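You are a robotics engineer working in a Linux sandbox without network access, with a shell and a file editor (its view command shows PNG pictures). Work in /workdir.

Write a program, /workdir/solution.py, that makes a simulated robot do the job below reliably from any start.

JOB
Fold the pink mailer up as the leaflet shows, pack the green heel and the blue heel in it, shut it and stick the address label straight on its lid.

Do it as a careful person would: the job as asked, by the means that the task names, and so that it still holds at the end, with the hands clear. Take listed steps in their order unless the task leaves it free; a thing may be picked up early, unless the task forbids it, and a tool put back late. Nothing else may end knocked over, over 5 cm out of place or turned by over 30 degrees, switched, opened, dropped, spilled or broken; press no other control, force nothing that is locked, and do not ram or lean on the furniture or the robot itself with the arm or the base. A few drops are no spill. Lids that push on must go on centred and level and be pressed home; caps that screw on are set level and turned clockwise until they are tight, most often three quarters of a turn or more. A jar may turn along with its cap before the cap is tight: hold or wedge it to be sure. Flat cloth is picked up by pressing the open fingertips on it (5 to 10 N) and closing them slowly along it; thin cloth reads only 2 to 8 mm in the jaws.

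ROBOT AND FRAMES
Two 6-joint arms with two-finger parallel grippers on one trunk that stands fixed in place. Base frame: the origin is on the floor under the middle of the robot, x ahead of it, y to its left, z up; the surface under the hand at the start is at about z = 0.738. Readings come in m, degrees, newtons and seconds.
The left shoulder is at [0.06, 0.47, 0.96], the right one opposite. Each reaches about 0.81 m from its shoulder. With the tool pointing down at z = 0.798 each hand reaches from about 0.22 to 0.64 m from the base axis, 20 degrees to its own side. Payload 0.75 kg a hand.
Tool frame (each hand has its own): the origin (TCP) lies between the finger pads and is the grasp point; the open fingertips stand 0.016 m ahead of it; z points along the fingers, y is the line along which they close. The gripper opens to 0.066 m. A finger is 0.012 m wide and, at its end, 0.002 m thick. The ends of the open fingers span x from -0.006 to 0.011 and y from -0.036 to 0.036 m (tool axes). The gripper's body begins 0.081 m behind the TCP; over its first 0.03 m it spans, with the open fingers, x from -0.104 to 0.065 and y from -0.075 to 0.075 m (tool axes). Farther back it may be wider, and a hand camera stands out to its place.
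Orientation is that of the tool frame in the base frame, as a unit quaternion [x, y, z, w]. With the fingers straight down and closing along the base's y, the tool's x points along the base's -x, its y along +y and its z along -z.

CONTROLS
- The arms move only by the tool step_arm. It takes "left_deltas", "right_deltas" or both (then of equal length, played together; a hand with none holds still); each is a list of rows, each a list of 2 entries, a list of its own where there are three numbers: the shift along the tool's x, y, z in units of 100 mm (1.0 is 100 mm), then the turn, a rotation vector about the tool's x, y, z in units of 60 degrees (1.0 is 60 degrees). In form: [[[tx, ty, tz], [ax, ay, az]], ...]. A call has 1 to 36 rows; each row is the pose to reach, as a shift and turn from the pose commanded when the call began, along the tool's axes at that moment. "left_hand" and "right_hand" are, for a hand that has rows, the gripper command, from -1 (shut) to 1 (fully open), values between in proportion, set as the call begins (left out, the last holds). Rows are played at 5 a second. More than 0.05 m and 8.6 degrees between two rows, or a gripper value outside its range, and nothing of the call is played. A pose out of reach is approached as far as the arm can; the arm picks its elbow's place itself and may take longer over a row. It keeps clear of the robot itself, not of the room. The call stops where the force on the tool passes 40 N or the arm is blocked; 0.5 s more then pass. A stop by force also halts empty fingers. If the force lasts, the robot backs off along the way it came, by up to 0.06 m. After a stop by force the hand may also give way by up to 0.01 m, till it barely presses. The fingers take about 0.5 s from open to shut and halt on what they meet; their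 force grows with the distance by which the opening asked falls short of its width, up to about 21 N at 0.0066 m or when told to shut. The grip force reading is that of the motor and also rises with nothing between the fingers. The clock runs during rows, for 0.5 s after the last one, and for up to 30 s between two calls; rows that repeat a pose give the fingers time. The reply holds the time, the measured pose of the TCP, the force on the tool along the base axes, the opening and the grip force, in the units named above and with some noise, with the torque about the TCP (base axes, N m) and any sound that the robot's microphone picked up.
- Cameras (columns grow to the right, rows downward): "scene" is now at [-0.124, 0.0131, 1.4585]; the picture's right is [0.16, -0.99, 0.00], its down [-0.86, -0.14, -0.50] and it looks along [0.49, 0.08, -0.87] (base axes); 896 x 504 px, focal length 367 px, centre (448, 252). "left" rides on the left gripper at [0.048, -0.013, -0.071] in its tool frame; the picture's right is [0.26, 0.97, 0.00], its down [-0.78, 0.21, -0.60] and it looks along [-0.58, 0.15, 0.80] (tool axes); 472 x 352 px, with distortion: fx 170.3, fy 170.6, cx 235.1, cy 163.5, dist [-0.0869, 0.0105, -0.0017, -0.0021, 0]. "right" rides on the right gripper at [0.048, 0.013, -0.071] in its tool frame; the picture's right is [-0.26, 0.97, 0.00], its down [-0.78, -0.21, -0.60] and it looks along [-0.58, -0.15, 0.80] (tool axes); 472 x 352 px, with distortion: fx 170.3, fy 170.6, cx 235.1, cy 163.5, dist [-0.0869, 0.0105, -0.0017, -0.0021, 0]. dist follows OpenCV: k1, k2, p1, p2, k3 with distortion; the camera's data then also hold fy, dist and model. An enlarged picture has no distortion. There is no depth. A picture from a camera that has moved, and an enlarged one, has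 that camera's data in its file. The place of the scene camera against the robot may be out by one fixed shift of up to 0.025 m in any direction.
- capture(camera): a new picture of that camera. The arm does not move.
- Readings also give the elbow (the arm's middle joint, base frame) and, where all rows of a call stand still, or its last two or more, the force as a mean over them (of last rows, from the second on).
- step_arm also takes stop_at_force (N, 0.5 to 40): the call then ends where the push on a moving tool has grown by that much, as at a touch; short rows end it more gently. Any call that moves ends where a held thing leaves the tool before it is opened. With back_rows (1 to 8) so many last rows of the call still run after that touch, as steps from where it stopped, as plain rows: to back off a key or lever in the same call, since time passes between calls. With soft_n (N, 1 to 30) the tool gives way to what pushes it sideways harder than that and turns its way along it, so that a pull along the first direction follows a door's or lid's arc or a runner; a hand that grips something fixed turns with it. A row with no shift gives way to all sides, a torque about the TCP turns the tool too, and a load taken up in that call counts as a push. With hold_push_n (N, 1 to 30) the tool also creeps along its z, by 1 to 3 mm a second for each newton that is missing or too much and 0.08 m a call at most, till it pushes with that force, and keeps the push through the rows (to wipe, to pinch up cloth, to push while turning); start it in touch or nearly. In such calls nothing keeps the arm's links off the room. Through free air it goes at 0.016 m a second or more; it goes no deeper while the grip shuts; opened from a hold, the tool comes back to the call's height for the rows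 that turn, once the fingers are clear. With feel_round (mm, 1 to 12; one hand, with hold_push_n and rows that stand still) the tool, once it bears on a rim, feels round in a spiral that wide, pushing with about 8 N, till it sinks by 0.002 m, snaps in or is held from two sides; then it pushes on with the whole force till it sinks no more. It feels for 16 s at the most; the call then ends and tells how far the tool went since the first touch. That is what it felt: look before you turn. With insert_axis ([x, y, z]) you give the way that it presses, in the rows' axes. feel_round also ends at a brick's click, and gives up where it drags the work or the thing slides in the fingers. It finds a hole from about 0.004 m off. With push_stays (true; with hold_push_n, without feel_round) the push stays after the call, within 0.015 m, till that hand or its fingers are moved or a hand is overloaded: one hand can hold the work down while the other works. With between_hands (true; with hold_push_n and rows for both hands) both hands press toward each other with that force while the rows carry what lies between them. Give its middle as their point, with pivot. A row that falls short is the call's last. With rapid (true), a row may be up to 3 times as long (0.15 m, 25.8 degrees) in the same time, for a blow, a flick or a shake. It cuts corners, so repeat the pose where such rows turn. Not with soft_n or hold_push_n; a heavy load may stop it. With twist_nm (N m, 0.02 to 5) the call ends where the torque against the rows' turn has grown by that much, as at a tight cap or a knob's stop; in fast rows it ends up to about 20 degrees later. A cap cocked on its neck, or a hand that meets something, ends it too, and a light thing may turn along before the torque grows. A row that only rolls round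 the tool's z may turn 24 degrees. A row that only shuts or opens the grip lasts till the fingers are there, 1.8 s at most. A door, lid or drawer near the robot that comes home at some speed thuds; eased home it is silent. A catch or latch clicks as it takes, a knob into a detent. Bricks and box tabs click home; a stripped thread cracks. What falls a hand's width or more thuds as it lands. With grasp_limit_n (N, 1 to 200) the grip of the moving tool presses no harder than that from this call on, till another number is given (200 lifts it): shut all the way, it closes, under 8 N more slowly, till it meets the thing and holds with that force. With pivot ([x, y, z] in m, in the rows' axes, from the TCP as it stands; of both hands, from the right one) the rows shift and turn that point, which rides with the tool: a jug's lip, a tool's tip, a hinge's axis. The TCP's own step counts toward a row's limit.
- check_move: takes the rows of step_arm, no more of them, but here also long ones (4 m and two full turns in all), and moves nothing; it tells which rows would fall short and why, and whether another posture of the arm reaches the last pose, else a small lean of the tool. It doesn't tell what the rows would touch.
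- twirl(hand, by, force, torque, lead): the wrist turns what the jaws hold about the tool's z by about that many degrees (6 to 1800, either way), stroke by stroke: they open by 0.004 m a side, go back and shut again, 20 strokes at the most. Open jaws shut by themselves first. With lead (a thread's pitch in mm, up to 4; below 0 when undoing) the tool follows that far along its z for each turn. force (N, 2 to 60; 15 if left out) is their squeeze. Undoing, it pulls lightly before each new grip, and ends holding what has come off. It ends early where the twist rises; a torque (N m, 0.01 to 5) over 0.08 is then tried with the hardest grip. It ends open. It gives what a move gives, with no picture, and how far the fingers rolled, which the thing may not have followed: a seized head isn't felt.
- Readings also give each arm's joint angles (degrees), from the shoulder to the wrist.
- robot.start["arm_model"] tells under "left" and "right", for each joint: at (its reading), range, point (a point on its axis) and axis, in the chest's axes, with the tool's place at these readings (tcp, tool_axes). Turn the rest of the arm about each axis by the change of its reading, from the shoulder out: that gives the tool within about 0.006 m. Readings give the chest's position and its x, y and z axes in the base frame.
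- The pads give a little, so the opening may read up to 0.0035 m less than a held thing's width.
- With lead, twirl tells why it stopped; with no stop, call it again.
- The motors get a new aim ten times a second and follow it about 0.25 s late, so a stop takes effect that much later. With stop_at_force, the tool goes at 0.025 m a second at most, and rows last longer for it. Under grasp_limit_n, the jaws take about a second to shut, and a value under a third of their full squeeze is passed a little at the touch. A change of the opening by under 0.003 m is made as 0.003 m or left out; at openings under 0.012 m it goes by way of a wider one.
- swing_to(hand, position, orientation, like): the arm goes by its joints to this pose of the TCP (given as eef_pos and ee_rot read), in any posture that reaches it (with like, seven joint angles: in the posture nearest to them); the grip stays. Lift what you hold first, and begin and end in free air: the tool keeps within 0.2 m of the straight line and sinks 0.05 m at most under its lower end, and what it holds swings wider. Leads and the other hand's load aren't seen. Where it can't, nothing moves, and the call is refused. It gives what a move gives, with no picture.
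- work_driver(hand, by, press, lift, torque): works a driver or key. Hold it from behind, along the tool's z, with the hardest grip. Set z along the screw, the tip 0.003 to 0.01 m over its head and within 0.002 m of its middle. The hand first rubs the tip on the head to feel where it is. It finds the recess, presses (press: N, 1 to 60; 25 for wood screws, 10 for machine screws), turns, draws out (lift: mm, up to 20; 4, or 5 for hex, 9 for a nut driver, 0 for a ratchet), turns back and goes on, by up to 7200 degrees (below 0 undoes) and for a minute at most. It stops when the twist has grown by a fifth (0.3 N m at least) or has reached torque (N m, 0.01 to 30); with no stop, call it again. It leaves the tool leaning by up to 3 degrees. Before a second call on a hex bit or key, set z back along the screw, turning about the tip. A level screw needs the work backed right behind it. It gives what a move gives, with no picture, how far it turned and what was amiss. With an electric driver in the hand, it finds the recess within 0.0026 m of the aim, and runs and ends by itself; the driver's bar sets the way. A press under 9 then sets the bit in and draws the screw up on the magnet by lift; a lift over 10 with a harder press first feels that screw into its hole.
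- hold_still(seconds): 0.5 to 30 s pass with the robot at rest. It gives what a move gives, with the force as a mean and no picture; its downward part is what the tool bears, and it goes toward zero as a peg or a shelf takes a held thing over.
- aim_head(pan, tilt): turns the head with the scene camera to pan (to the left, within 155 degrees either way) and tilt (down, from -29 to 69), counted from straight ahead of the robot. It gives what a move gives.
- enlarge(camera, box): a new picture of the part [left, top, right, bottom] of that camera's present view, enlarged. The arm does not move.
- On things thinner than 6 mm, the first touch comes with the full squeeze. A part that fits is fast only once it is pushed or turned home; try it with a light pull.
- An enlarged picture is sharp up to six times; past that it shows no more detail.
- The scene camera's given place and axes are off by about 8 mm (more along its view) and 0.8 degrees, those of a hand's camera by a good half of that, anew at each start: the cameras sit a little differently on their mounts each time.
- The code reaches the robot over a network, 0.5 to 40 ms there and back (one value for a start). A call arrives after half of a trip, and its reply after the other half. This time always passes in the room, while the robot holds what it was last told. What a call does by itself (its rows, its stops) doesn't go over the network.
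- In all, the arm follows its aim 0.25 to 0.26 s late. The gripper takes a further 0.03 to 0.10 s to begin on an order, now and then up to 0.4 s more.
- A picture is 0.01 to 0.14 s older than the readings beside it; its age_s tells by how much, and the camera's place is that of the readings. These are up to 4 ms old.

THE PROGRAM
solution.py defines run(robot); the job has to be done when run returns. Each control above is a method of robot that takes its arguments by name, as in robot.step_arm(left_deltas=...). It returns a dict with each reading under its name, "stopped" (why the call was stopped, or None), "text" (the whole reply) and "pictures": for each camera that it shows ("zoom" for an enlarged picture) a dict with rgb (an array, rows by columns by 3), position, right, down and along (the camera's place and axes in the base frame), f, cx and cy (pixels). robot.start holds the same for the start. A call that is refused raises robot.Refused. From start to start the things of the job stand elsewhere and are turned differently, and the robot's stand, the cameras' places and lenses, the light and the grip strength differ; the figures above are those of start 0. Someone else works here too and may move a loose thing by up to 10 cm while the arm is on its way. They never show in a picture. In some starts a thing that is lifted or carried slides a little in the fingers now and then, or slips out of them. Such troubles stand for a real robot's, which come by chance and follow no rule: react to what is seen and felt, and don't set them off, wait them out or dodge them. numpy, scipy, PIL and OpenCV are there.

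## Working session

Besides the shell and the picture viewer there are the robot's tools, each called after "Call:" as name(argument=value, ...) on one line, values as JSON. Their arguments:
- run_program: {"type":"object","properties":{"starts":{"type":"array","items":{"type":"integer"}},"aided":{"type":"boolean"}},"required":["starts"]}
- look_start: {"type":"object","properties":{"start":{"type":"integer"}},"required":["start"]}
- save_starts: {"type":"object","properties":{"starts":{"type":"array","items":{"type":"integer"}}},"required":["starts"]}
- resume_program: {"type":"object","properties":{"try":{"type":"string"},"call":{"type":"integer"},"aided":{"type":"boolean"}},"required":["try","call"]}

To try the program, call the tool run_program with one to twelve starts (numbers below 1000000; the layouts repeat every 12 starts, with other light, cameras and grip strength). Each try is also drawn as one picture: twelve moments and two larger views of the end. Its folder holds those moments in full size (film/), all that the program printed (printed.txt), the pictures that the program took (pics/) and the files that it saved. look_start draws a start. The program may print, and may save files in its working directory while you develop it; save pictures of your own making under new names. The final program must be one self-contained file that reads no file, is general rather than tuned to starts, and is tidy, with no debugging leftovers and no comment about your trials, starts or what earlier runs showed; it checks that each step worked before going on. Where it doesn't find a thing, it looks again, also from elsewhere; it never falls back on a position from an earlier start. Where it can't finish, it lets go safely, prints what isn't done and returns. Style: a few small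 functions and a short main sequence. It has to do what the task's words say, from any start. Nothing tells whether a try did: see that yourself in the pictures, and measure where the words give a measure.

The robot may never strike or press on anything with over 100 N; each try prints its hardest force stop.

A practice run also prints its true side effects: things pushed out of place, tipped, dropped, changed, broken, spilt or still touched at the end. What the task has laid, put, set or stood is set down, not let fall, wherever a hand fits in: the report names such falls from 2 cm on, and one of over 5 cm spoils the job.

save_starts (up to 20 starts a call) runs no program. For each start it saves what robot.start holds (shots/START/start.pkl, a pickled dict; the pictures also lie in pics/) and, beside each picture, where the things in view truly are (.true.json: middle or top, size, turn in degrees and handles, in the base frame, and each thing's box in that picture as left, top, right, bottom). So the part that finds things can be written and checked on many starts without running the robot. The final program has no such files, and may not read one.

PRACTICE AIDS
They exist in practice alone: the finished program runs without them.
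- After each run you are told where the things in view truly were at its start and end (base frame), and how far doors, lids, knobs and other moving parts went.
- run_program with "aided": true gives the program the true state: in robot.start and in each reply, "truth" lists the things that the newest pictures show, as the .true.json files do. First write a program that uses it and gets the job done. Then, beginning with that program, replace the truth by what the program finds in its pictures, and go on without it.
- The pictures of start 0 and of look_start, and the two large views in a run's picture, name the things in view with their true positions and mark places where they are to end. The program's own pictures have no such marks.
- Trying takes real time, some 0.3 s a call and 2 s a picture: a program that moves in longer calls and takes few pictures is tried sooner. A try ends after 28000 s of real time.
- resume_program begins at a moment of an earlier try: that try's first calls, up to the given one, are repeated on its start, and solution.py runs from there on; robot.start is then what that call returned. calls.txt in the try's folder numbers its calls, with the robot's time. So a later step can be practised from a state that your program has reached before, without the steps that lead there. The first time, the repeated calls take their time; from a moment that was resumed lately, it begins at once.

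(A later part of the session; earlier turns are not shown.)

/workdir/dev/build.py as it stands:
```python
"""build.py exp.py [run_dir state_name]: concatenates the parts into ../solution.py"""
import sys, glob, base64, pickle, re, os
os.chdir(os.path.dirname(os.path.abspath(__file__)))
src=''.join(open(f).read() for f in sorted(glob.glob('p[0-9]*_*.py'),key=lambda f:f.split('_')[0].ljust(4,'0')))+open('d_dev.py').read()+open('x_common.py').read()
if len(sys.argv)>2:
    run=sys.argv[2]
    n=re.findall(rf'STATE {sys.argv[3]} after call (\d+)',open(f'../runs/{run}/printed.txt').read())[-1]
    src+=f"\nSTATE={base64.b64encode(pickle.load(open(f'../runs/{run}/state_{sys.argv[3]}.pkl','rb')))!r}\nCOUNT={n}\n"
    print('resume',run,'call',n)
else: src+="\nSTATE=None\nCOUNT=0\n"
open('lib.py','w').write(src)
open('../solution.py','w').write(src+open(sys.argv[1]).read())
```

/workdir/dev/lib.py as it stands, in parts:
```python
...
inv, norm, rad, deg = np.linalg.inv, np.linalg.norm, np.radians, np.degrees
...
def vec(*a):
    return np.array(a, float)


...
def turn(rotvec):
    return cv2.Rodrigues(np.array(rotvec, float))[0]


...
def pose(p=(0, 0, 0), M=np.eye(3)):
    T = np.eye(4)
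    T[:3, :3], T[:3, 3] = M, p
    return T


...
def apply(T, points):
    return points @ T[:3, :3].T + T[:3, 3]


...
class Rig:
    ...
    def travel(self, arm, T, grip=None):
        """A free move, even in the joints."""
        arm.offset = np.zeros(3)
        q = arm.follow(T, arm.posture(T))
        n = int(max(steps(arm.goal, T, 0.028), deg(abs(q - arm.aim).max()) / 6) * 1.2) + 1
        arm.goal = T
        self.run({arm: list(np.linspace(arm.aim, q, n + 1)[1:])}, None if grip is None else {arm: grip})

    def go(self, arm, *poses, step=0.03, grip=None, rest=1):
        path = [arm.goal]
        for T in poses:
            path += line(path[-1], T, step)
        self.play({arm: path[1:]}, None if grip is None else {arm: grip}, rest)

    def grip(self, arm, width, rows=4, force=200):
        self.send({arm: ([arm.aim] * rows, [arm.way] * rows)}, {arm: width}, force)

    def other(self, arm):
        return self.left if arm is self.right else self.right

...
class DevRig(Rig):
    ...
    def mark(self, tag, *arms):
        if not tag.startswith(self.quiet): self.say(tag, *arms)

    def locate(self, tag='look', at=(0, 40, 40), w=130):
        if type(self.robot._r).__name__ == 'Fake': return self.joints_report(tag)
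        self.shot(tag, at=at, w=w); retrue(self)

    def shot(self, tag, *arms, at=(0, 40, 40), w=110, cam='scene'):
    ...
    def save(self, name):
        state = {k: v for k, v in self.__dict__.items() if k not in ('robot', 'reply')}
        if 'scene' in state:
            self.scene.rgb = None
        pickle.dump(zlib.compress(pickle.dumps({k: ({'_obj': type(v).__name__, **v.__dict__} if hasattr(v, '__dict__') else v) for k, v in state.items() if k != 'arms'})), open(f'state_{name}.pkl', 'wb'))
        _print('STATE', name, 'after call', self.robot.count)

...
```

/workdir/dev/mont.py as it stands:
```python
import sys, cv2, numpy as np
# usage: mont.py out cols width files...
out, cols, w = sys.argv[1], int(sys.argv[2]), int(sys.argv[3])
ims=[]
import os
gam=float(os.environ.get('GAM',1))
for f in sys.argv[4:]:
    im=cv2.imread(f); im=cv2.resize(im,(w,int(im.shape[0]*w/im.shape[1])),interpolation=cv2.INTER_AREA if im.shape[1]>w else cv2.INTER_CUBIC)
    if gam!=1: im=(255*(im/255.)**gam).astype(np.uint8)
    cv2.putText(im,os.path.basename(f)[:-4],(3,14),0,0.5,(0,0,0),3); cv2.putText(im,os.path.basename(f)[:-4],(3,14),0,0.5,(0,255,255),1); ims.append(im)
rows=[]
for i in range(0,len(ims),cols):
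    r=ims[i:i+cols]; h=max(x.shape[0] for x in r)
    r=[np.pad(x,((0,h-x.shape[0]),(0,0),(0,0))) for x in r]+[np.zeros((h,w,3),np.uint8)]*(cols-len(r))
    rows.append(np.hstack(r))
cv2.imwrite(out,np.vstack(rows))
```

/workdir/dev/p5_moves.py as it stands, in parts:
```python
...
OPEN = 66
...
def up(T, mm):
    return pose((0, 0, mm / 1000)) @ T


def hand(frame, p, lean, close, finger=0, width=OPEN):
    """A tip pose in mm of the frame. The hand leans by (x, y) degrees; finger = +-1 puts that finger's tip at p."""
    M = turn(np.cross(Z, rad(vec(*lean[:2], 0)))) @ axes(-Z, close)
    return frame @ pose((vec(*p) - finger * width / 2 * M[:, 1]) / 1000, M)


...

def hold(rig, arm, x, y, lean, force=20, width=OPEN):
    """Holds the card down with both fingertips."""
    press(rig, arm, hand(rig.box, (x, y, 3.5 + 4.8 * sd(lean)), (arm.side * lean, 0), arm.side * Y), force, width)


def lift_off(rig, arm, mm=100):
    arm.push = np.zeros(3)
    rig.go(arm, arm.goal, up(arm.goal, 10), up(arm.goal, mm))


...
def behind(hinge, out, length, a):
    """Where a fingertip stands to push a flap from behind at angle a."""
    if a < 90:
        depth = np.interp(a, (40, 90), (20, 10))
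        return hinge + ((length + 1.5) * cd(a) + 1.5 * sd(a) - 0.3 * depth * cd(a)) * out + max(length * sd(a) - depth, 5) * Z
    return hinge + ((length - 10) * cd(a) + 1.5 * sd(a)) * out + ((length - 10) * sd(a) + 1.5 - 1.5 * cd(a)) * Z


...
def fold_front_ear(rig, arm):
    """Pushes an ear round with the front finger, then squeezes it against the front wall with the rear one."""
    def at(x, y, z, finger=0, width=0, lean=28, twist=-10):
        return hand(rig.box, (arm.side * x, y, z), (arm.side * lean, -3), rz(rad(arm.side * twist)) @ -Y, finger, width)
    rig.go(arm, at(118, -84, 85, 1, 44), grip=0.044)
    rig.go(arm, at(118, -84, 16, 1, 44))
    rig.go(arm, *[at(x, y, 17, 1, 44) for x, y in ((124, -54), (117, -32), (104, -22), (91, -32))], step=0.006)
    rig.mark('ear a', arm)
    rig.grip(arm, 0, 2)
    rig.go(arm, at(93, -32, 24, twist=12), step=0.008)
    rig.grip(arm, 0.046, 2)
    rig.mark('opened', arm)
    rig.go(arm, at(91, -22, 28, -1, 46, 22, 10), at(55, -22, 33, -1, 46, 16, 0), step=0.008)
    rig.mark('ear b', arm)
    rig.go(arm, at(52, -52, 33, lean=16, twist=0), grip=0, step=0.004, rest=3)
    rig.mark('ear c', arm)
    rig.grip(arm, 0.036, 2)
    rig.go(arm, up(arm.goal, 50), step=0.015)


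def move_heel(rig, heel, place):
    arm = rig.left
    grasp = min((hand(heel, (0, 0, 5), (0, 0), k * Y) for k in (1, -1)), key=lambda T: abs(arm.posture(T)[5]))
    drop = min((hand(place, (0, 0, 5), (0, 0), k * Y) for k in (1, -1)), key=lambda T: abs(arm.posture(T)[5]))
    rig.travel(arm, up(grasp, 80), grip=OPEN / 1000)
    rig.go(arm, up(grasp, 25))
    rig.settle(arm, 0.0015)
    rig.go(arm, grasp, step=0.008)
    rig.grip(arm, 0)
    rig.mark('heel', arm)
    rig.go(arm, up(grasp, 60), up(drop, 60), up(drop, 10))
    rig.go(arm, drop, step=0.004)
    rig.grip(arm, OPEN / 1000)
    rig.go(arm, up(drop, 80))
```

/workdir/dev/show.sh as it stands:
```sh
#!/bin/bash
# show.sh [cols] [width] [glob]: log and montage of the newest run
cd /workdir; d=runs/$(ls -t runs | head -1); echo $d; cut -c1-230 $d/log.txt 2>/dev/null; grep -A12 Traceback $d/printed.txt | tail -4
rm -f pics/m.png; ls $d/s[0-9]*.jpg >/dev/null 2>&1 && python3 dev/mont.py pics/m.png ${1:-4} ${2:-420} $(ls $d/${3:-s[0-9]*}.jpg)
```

Call:
resume_program(try="042_start3", call=247, aided=true)

```text
start 3: the program ran to its end; ended at 460 s after 32 calls; force stops 0; side effects: sp box right inner is still touched; picture: runs/043_start3/film.png
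truly, at the start (base frame, m): pink mailer middle [0.337, 0.037, 0.745], turned -104.0 degrees; green heel middle [0.36, 0.385, 0.753], turned -7.0 degrees; pink mailer inside top [0.341, 0.036, 0.747], turned -104.0 degrees; blue heel middle [0.531, 0.244, 0.753], turned 15.0 degrees; address label middle [0.428, -0.192, 0.819], turned -121.0 degrees; pink mailer right outer wall middle [0.308, -0.078, 0.745], turned to -0.0 degrees (shut 90.0, open 0.0); pink mailer right back ear middle [0.391, -0.089, 0.745], turned to 0.0 degrees (shut 90.0, open 0.0); pink mailer right wall top middle [0.3, -0.111, 0.745], turned to 0.0 degrees (shut 90.0, open 0.0); pink mailer back wall middle [0.419, 0.016, 0.745], turned to -0.0 degrees (shut 90.0, open 0.0); pink mailer right inner wall middle [0.292, -0.143, 0.745], turned to 0.0 degrees (shut 90.0, open 0.0); pink mailer right front ear middle [0.23, -0.048, 0.745], turned to -0.0 degrees (shut 90.0, open 0.0); pink mailer right lid wing middle [0.476, -0.101, 0.745], turned to 0.0 degrees (shut 90.0, open 0.0); pink mailer front wall middle [0.256, 0.058, 0.745], turned to 0.0 degrees (shut 90.0, open 0.0); pink mailer lid middle [0.5, -0.004, 0.745], turned to -0.0 degrees (shut 90.0, open 0.0); label feeder middle [0.469, -0.217, 0.781], turned -121.0 degrees; pink mailer left back ear middle [0.445, 0.122, 0.745], turned to 0.0 degrees (shut 90.0, open 0.0)
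truly, at the end (base frame, m): pink mailer middle [0.358, 0.179, 0.745], turned -88.0 degrees; green heel middle [0.359, 0.501, 0.753], turned 0.0 degrees; pink mailer inside top [0.362, 0.179, 0.747], turned -88.0 degrees; blue heel middle [0.458, 0.501, 0.753], turned 1.0 degrees; address label middle [0.428, -0.192, 0.819], turned -121.0 degrees; pink mailer right inner wall middle [0.364, -0.008, 0.745], turned to 0.5 degrees (shut 90.0, open 0.0); pink mailer right wall top middle [0.363, 0.026, 0.745], turned to -0.5 degrees (shut 90.0, open 0.0); pink mailer right outer wall middle [0.362, 0.06, 0.745], turned to 0.0 degrees (shut 90.0, open 0.0); pink mailer right front ear middle [0.323, 0.093, 0.779], turned to 91.8 degrees (shut 90.0, open 0.0); pink mailer right back ear middle [0.403, 0.091, 0.781], turned to 81.0 degrees (shut 90.0, open 0.0); pink mailer right lid wing middle [0.454, 0.082, 0.852], turned to 0.1 degrees (shut 90.0, open 0.0); pink mailer front wall middle [0.297, 0.177, 0.775], turned to 76.4 degrees (shut 90.0, open 0.0); pink mailer back wall middle [0.423, 0.181, 0.774], turned to 69.6 degrees (shut 90.0, open 0.0); pink mailer lid middle [0.451, 0.181, 0.852], turned to 0.7 degrees (shut 90.0, open 0.0); label feeder middle [0.469, -0.217, 0.781], turned -121.0 degrees; pink mailer left lid wing middle [0.448, 0.281, 0.852], turned to 0.0 degrees (shut 90.0, open 0.0)
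truly, parts that move: pink mailer right outer wall turns from 90 (shut) to 0 (open) degrees: -0 at the start, -0.1 to 0.4 on the way, 0 at the end; pink mailer right back ear turns from 90 (shut) to 0 (open) degrees: 0 at the start, 0 to 81.7 on the way, 81 at the end; pink mailer right wall top turns from 90 (shut) to 0 (open) degrees: 0 at the start, -0.5 to 0.1 on the way, -0.5 at the end; pink mailer back wall turns from 90 (shut) to 0 (open) degrees: -0 at the start, -0 to 69.6 on the way, 69.6 at the end; pink mailer right inner wall turns from 90 (shut) to 0 (open) degrees: 0 at the start, 0 to 0.6 on the way, 0.5 at the end; pink mailer right front ear turns from 90 (shut) to 0 (open) degrees: -0 at the start, -28.5 to 172 on the way, 91.8 at the end; pink mailer right lid wing turns from 90 (shut) to 0 (open) degrees: 0 at the start, 0 to 0.1 on the way, 0.1 at the end; pink mailer front wall turns from 90 (shut) to 0 (open) degrees: 0 at the start, 0 to 149 on the way, 76.4 at the end
STATE j after call 267
STATE k after call 279
```

```bash
cd /workdir && dev/show.sh 3 500
```

```text
runs/043_start3
ear a | r (96,-7,16) m(1,3,0) F(9,-4,2) w44.2 g0.0 | F86 lfe-11 lbe80 rfe94 rbe82 | off 0.1 0.0 0.0
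opened | r (95,-31,20) m(2,1,-4) F(-4,4,-4) w46.2 g0.0 | F85 lfe-11 lbe80 rfe94 rbe81 | off 0.1 -0.1 -0.1
ear b | r (54,-43,34) m(-1,2,2) F(12,-5,1) w46.5 g0.0 | F78 B69 lfe-11 lbe80 rfe129 rbe81 | off 0.0 0.0 -0.0
ear c | r (53,-51,34) m(1,1,1) F(-13,6,-2) w7.1 g31.7 | F89 B70 lfe-11 lbe80 rfe172 rbe81 | off 0.0 0.1 -0.0
rfe | F77 B70 lfe-11 lbe80 rfe92 rbe81 | off 0.0 0.1 -0.0
ear a | l (-97,-10,15) m(-2,0,-1) F(0,5,-4) w43.9 g0.1 | F89 lfe82 lbe80 rfe92 rbe81 | off 0.1 0.0 0.0
opened | l (-95,-32,23) m(-2,0,-1) F(-1,0,0) w46.2 g0.1 | F86 lfe90 lbe80 rfe92 rbe81 | off 0.1 0.0 0.0
ear b | l (-56,-45,31) m(-1,0,-1) F(-4,-5,1) w46.2 g0.3 | F81 B70 lfe136 lbe80 rfe92 rbe81 | off 0.3 0.2 -0.1
ear c | l (-55,-49,33) m(-3,3,0) F(1,7,-4) w6.2 g32.0 | F87 B70 lfe172 lbe80 rfe92 rbe81 | off 0.6 1.1 -0.2 t1
lfe | F76 B70 L1 rfe92 rbe81 | off 0.8 1.2 -0.3
```

View /workdir/pics/m.png

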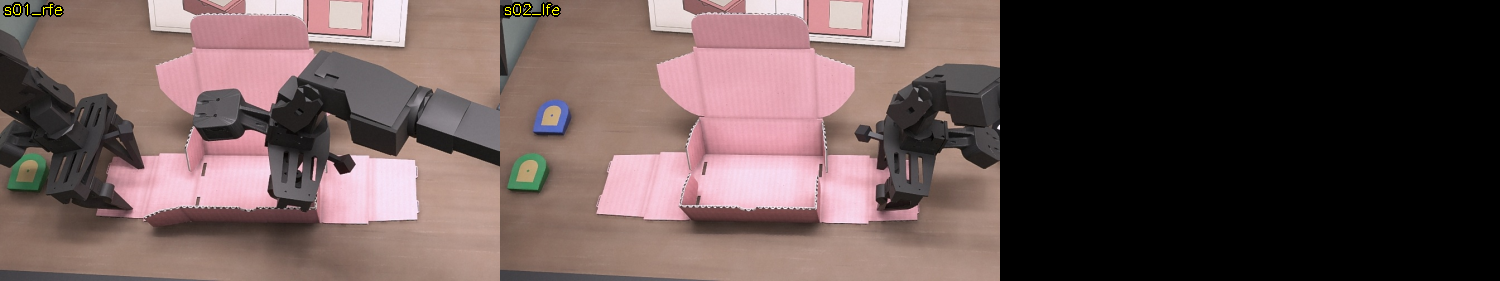

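```bash
cd /workdir/dev
python3 - <<'E'
s=open('p5_moves.py').read()
s=s.replace('''def hold(rig, arm, x, y, lean, force=20, width=OPEN):''','''def hold(rig, arm, x, y, lean, force=20, width=OPEN, flip=1):''').replace("(arm.side * lean, 0), arm.side * Y), force, width)","(arm.side * lean, 0), flip * arm.side * Y), force, width)")
s=s.replace('''    rig.mark('ear c', arm)
    rig.grip(arm, 0.036, 2)
    rig.go(arm, up(arm.goal, 50), step=0.015)
''','''    rig.mark('ear c', arm)


def let_go(rig, arm):
    rig.go(arm, pose(rig.box[:3, 1] * 0.01) @ arm.goal, grip=0.06)
    rig.go(arm, up(arm.goal, 60), step=0.015)


def tip_tray(rig, arm, angle=38):
    """Breaks the crease of the side wall that the other hand holds down, by tipping the pinched tray about it."""
    hinge, T = apply(rig.box, vec(-arm.side * 0.0883, 0, 0)), arm.goal

    def at(a):
        return pose(hinge + turn(rig.box[:3, 1] * rad(-arm.side * a)) @ (T[:3, 3] - hinge), T[:3, :3])
    rig.go(arm, *map(at, np.linspace(0, angle, 7)[1:]), step=0.01, rest=3)
    rig.mark('tipped', *rig.arms)
    rig.go(arm, *map(at, np.linspace(angle, 18, 4)[1:]), step=0.012)
    lift_off(rig, rig.other(arm))
    rig.go(arm, *map(at, (12, 6, 0)), step=0.01)


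def fold_side(rig, arm):
    out, hinge = arm.side * X, vec(arm.side * 88.3, -5, 0)

    def raising(a, finger, lean, z=0):
        return hand(rig.box, behind(hinge, out, 126, a) + z * Z, lean * out, X, finger * arm.side)

    def rolling(x, z, lean, width=OPEN):
        return hand(rig.box, (arm.side * x, -5, z), lean * out, X, -arm.side, width)
    start = pose(rig.box[:3, :3] @ out * 0.012) @ raising(5, 1, 16, 1)
    rig.travel(arm, up(start, 90), grip=OPEN / 1000)
    rig.go(arm, start)
    rig.go(arm, *[raising(a, 1, 16) for a in range(10, 91, 10)], step=0.012)
    rig.mark('side up', arm)
    rig.go(arm, raising(70, 1, 16), raising(50, 1, 16), raising(50, 1, 16, 40), raising(32, -1, 26, 70), raising(28, -1, 26, 25))
    rig.mark('behind', arm)
    rig.go(arm, *[raising(a, -1, 26, -5) for a in range(50, 91, 10)], step=0.012)
    rig.mark('side up', arm)
    for way in ([(72, 110, 26), (55, 100, 26)], [(44, 85, 26), (38, 66, 24)], [(37, 48, 18), (39, 30, 10)]):
        rig.go(arm, *[rolling(*p) for p in way], step=0.006)
        rig.mark('roll', arm)
    rig.go(arm, rolling(80, 20, 5, 10), grip=0, rest=4)
    rig.mark('squeezed', arm)
''')
open('p5_moves.py','w').write(s)
E
cat > e16.py <<'E'

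@guarded
def run(rig, L, R):
    z = rig.box[2, 3]; rig.quiet = ('leg', 'landed', 'carry', 'press ', 'ear', 'front up', 'opened')
    lift_off(rig, R, 60); hold(rig, R, 122, 0, 35, 28, 30, -1)
    fold_front_ear(rig, L); tip_tray(rig, L); let_go(rig, L); rig.locate('tipped')
    hold(rig, L, -38, 0, 12, 25, 40); rig.locate('held'); rig.save('k')
    fold_side(rig, R); rig.locate('side'); rig.save('l')
    rig.grip(R, .04); rig.go(R, up(R.goal, 80)); rig.locate('open'); rig.shot('r', cam='right')
E
python3 build.py e16.py 043_start3 j && python3 dry.py 30 2>&1 | tail -12
```

```text
resume 043_start3 call 267
# tipped l q3>123 |q4|<79 q5 23..44 q6 38..126 q2<21
# tipped r q3>71 |q4|<44 q5 31..53 q6 -69..140 q2<50
# held l q3>115 |q4|<21 q5 31..48 q6 110..118 q2<26
# side r q3>22 |q4|<33 q5 35..80 q6 -155..-61 q2<66
# open r q3>22 |q4|<3 q5 75..83 q6 -117..-117 q2<66
STATE k after call 297
STATE l after call 306
dry ok, s 84.4
```

```bash
cd /workdir/dev && sed -i 's/(37, 48, 18), (39, 30, 10)/(37, 48, 20), (39, 32, 15)/; s/rolling(80, 20, 5, 10)/rolling(80, 22, 8, 10)/' p5_moves.py && python3 build.py e16.py 043_start3 j && python3 dry.py 30 2>&1 | grep side
```

```text
resume 043_start3 call 267
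# side r q3>22 |q4|<33 q5 35..80 q6 -155..-61 q2<66
```

Call:
resume_program(try="043_start3", call=267, aided=true)

```text
start 3: the program ran to its end; ended at 523 s after 47 calls; force stops 0; side effects: sp box is still touched; picture: runs/044_start3/film.png
truly, at the start (base frame, m): pink mailer middle [0.337, 0.037, 0.745], turned -104.0 degrees; green heel middle [0.36, 0.385, 0.753], turned -7.0 degrees; pink mailer inside top [0.341, 0.036, 0.747], turned -104.0 degrees; blue heel middle [0.531, 0.244, 0.753], turned 15.0 degrees; address label middle [0.428, -0.192, 0.819], turned -121.0 degrees; pink mailer right outer wall middle [0.308, -0.078, 0.745], turned to -0.0 degrees (shut 90.0, open 0.0); pink mailer right back ear middle [0.391, -0.089, 0.745], turned to 0.0 degrees (shut 90.0, open 0.0); pink mailer right wall top middle [0.3, -0.111, 0.745], turned to 0.0 degrees (shut 90.0, open 0.0); pink mailer back wall middle [0.419, 0.016, 0.745], turned to -0.0 degrees (shut 90.0, open 0.0); pink mailer right inner wall middle [0.292, -0.143, 0.745], turned to 0.0 degrees (shut 90.0, open 0.0); pink mailer right front ear middle [0.23, -0.048, 0.745], turned to -0.0 degrees (shut 90.0, open 0.0); pink mailer right lid wing middle [0.476, -0.101, 0.745], turned to 0.0 degrees (shut 90.0, open 0.0); pink mailer front wall middle [0.256, 0.058, 0.745], turned to 0.0 degrees (shut 90.0, open 0.0); pink mailer lid middle [0.5, -0.004, 0.745], turned to -0.0 degrees (shut 90.0, open 0.0); label feeder middle [0.469, -0.217, 0.781], turned -121.0 degrees; pink mailer left back ear middle [0.445, 0.122, 0.745], turned to 0.0 degrees (shut 90.0, open 0.0)
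truly, at the end (base frame, m): pink mailer middle [0.354, 0.173, 0.745], turned -87.0 degrees; green heel middle [0.359, 0.501, 0.753], turned 0.0 degrees; pink mailer inside top [0.358, 0.174, 0.747], turned -87.0 degrees; blue heel middle [0.458, 0.501, 0.753], turned 1.0 degrees; pink mailer left front ear middle [0.316, 0.256, 0.777], turned to 91.1 degrees (shut 90.0, open 0.0); pink mailer left back ear middle [0.391, 0.265, 0.781], turned to 79.7 degrees (shut 90.0, open 0.0); pink mailer right inner wall middle [0.359, 0.069, 0.819], turned to 59.2 degrees (shut 90.0, open 0.0); pink mailer front wall middle [0.296, 0.171, 0.775], turned to 83.7 degrees (shut 90.0, open 0.0); pink mailer left outer wall middle [0.348, 0.292, 0.745], turned to 0.0 degrees (shut 90.0, open 0.0); pink mailer back wall middle [0.418, 0.177, 0.774], turned to 70.1 degrees (shut 90.0, open 0.0); pink mailer right wall top middle [0.36, 0.047, 0.796], turned to 30.2 degrees (shut 90.0, open 0.0); pink mailer right lid wing middle [0.451, 0.079, 0.852], turned to 0.1 degrees (shut 90.0, open 0.0); pink mailer left wall top middle [0.346, 0.326, 0.745], turned to -0.4 degrees (shut 90.0, open 0.0); pink mailer right front ear middle [0.324, 0.088, 0.777], turned to 91.4 degrees (shut 90.0, open 0.0); pink mailer right back ear middle [0.4, 0.087, 0.781], turned to 81.1 degrees (shut 90.0, open 0.0); pink mailer right outer wall middle [0.359, 0.066, 0.769], turned to 51.4 degrees (shut 90.0, open 0.0)
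truly, parts that move: pink mailer right outer wall turns from 90 (shut) to 0 (open) degrees: -0 at the start, -0 to 91.8 on the way, 51.4 at the end; pink mailer right back ear turns from 90 (shut) to 0 (open) degrees: 0 at the start, 0 to 102.4 on the way, 81.1 at the end; pink mailer right wall top turns from 90 (shut) to 0 (open) degrees: 0 at the start, -0.4 to 60.7 on the way, 30.2 at the end; pink mailer back wall turns from 90 (shut) to 0 (open) degrees: -0 at the start, -0 to 70.3 on the way, 70.1 at the end; pink mailer right inner wall turns from 90 (shut) to 0 (open) degrees: 0 at the start, 0 to 113.4 on the way, 59.2 at the end; pink mailer right front ear turns from 90 (shut) to 0 (open) degrees: -0 at the start, -10.9 to 172 on the way, 91.4 at the end; pink mailer right lid wing turns from 90 (shut) to 0 (open) degrees: 0 at the start, 0 to 0.1 on the way, 0.1 at the end; pink mailer front wall turns from 90 (shut) to 0 (open) degrees: 0 at the start, 0 to 88.6 on the way, 83.7 at the end
STATE k after call 300
STATE l after call 310
```

```bash
cd /workdir && dev/show.sh 3 500
```

```text
runs/044_start3
tipped | l (-5,-50,110) m(-3,2,-3) F(-2,1,-7) w6.4 g32.2 | r (124,0,6) m(2,0,0) F(4,-1,22) w30.1 g0.0 | F86 lfe172 lbe80 rfe91 rbe83 ro38 rt1 | off 18.4 1.5 -0.4 t38
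tipped | F84 lfe103 lbe80 rfe91 rbe81 ro15 rt1 | off 4.8 -3.1 1.2
held | F84 B70 lfe92 lbe80 rfe91 rbe81 rt1 | off 0.0 0.0 -0.0
side up | r (60,-4,127) m(2,1,1) F(10,-4,0) w66.0 g0.0 | F84 B70 lfe91 lbe80 rfe91 ro84 rt7 ri6 | off -0.0 0.0 0.0
behind | r (227,-5,49) m(1,0,0) F(-1,0,2) w66.0 g0.1 | F84 B70 lfe91 lbe80 rfe91 ro39 rt1 ri1 | off -0.2 0.0 -0.1
side up | r (120,-3,98) m(1,2,0) F(7,-5,0) w66.0 g0.0 | F84 B70 lfe91 lbe80 rfe91 rbe89 ro88 rt4 ri4 | off -0.0 0.0 0.0
roll | r (85,-2,87) m(1,3,2) F(10,-5,1) w65.8 g0.1 | F84 B70 lfe91 lbe80 rfe106 rbe96 ro92 rt28 ri13 | off -0.0 0.0 0.0
roll | r (68,-1,57) m(0,4,5) F(11,-5,3) w66.0 g0.0 | F84 B70 lfe91 lbe80 rfe106 rbe102 ro92 rt61 ri23 | off -0.0 0.0 0.0
roll | r (69,-2,30) m(-2,3,6) F(10,-6,3) w66.0 g0.1 | F84 B70 lfe91 lbe80 rfe101 rbe99 ro91 rt53 ri68 | off -0.0 0.0 0.0
squeezed | r (79,-3,27) m(-6,2,5) F(-12,8,8) w24.8 g29.5 | F84 B70 lfe91 lbe80 rfe91 rbe89 ro90 rt41 ri113 | off 0.6 -0.2 -0.4
side | F84 B70 lfe91 lbe80 rfe91 rbe89 ro90 rt41 ri113 | off 0.6 -0.2 -0.4
open | F84 B70 lfe91 lbe80 rfe91 rbe81 rt30 ri59 | off -0.0 0.1 0.1
r | F84 B70 lfe91 lbe80 rfe91 rbe81 rt30 ri59 | off -0.0 0.0 -0.0
```

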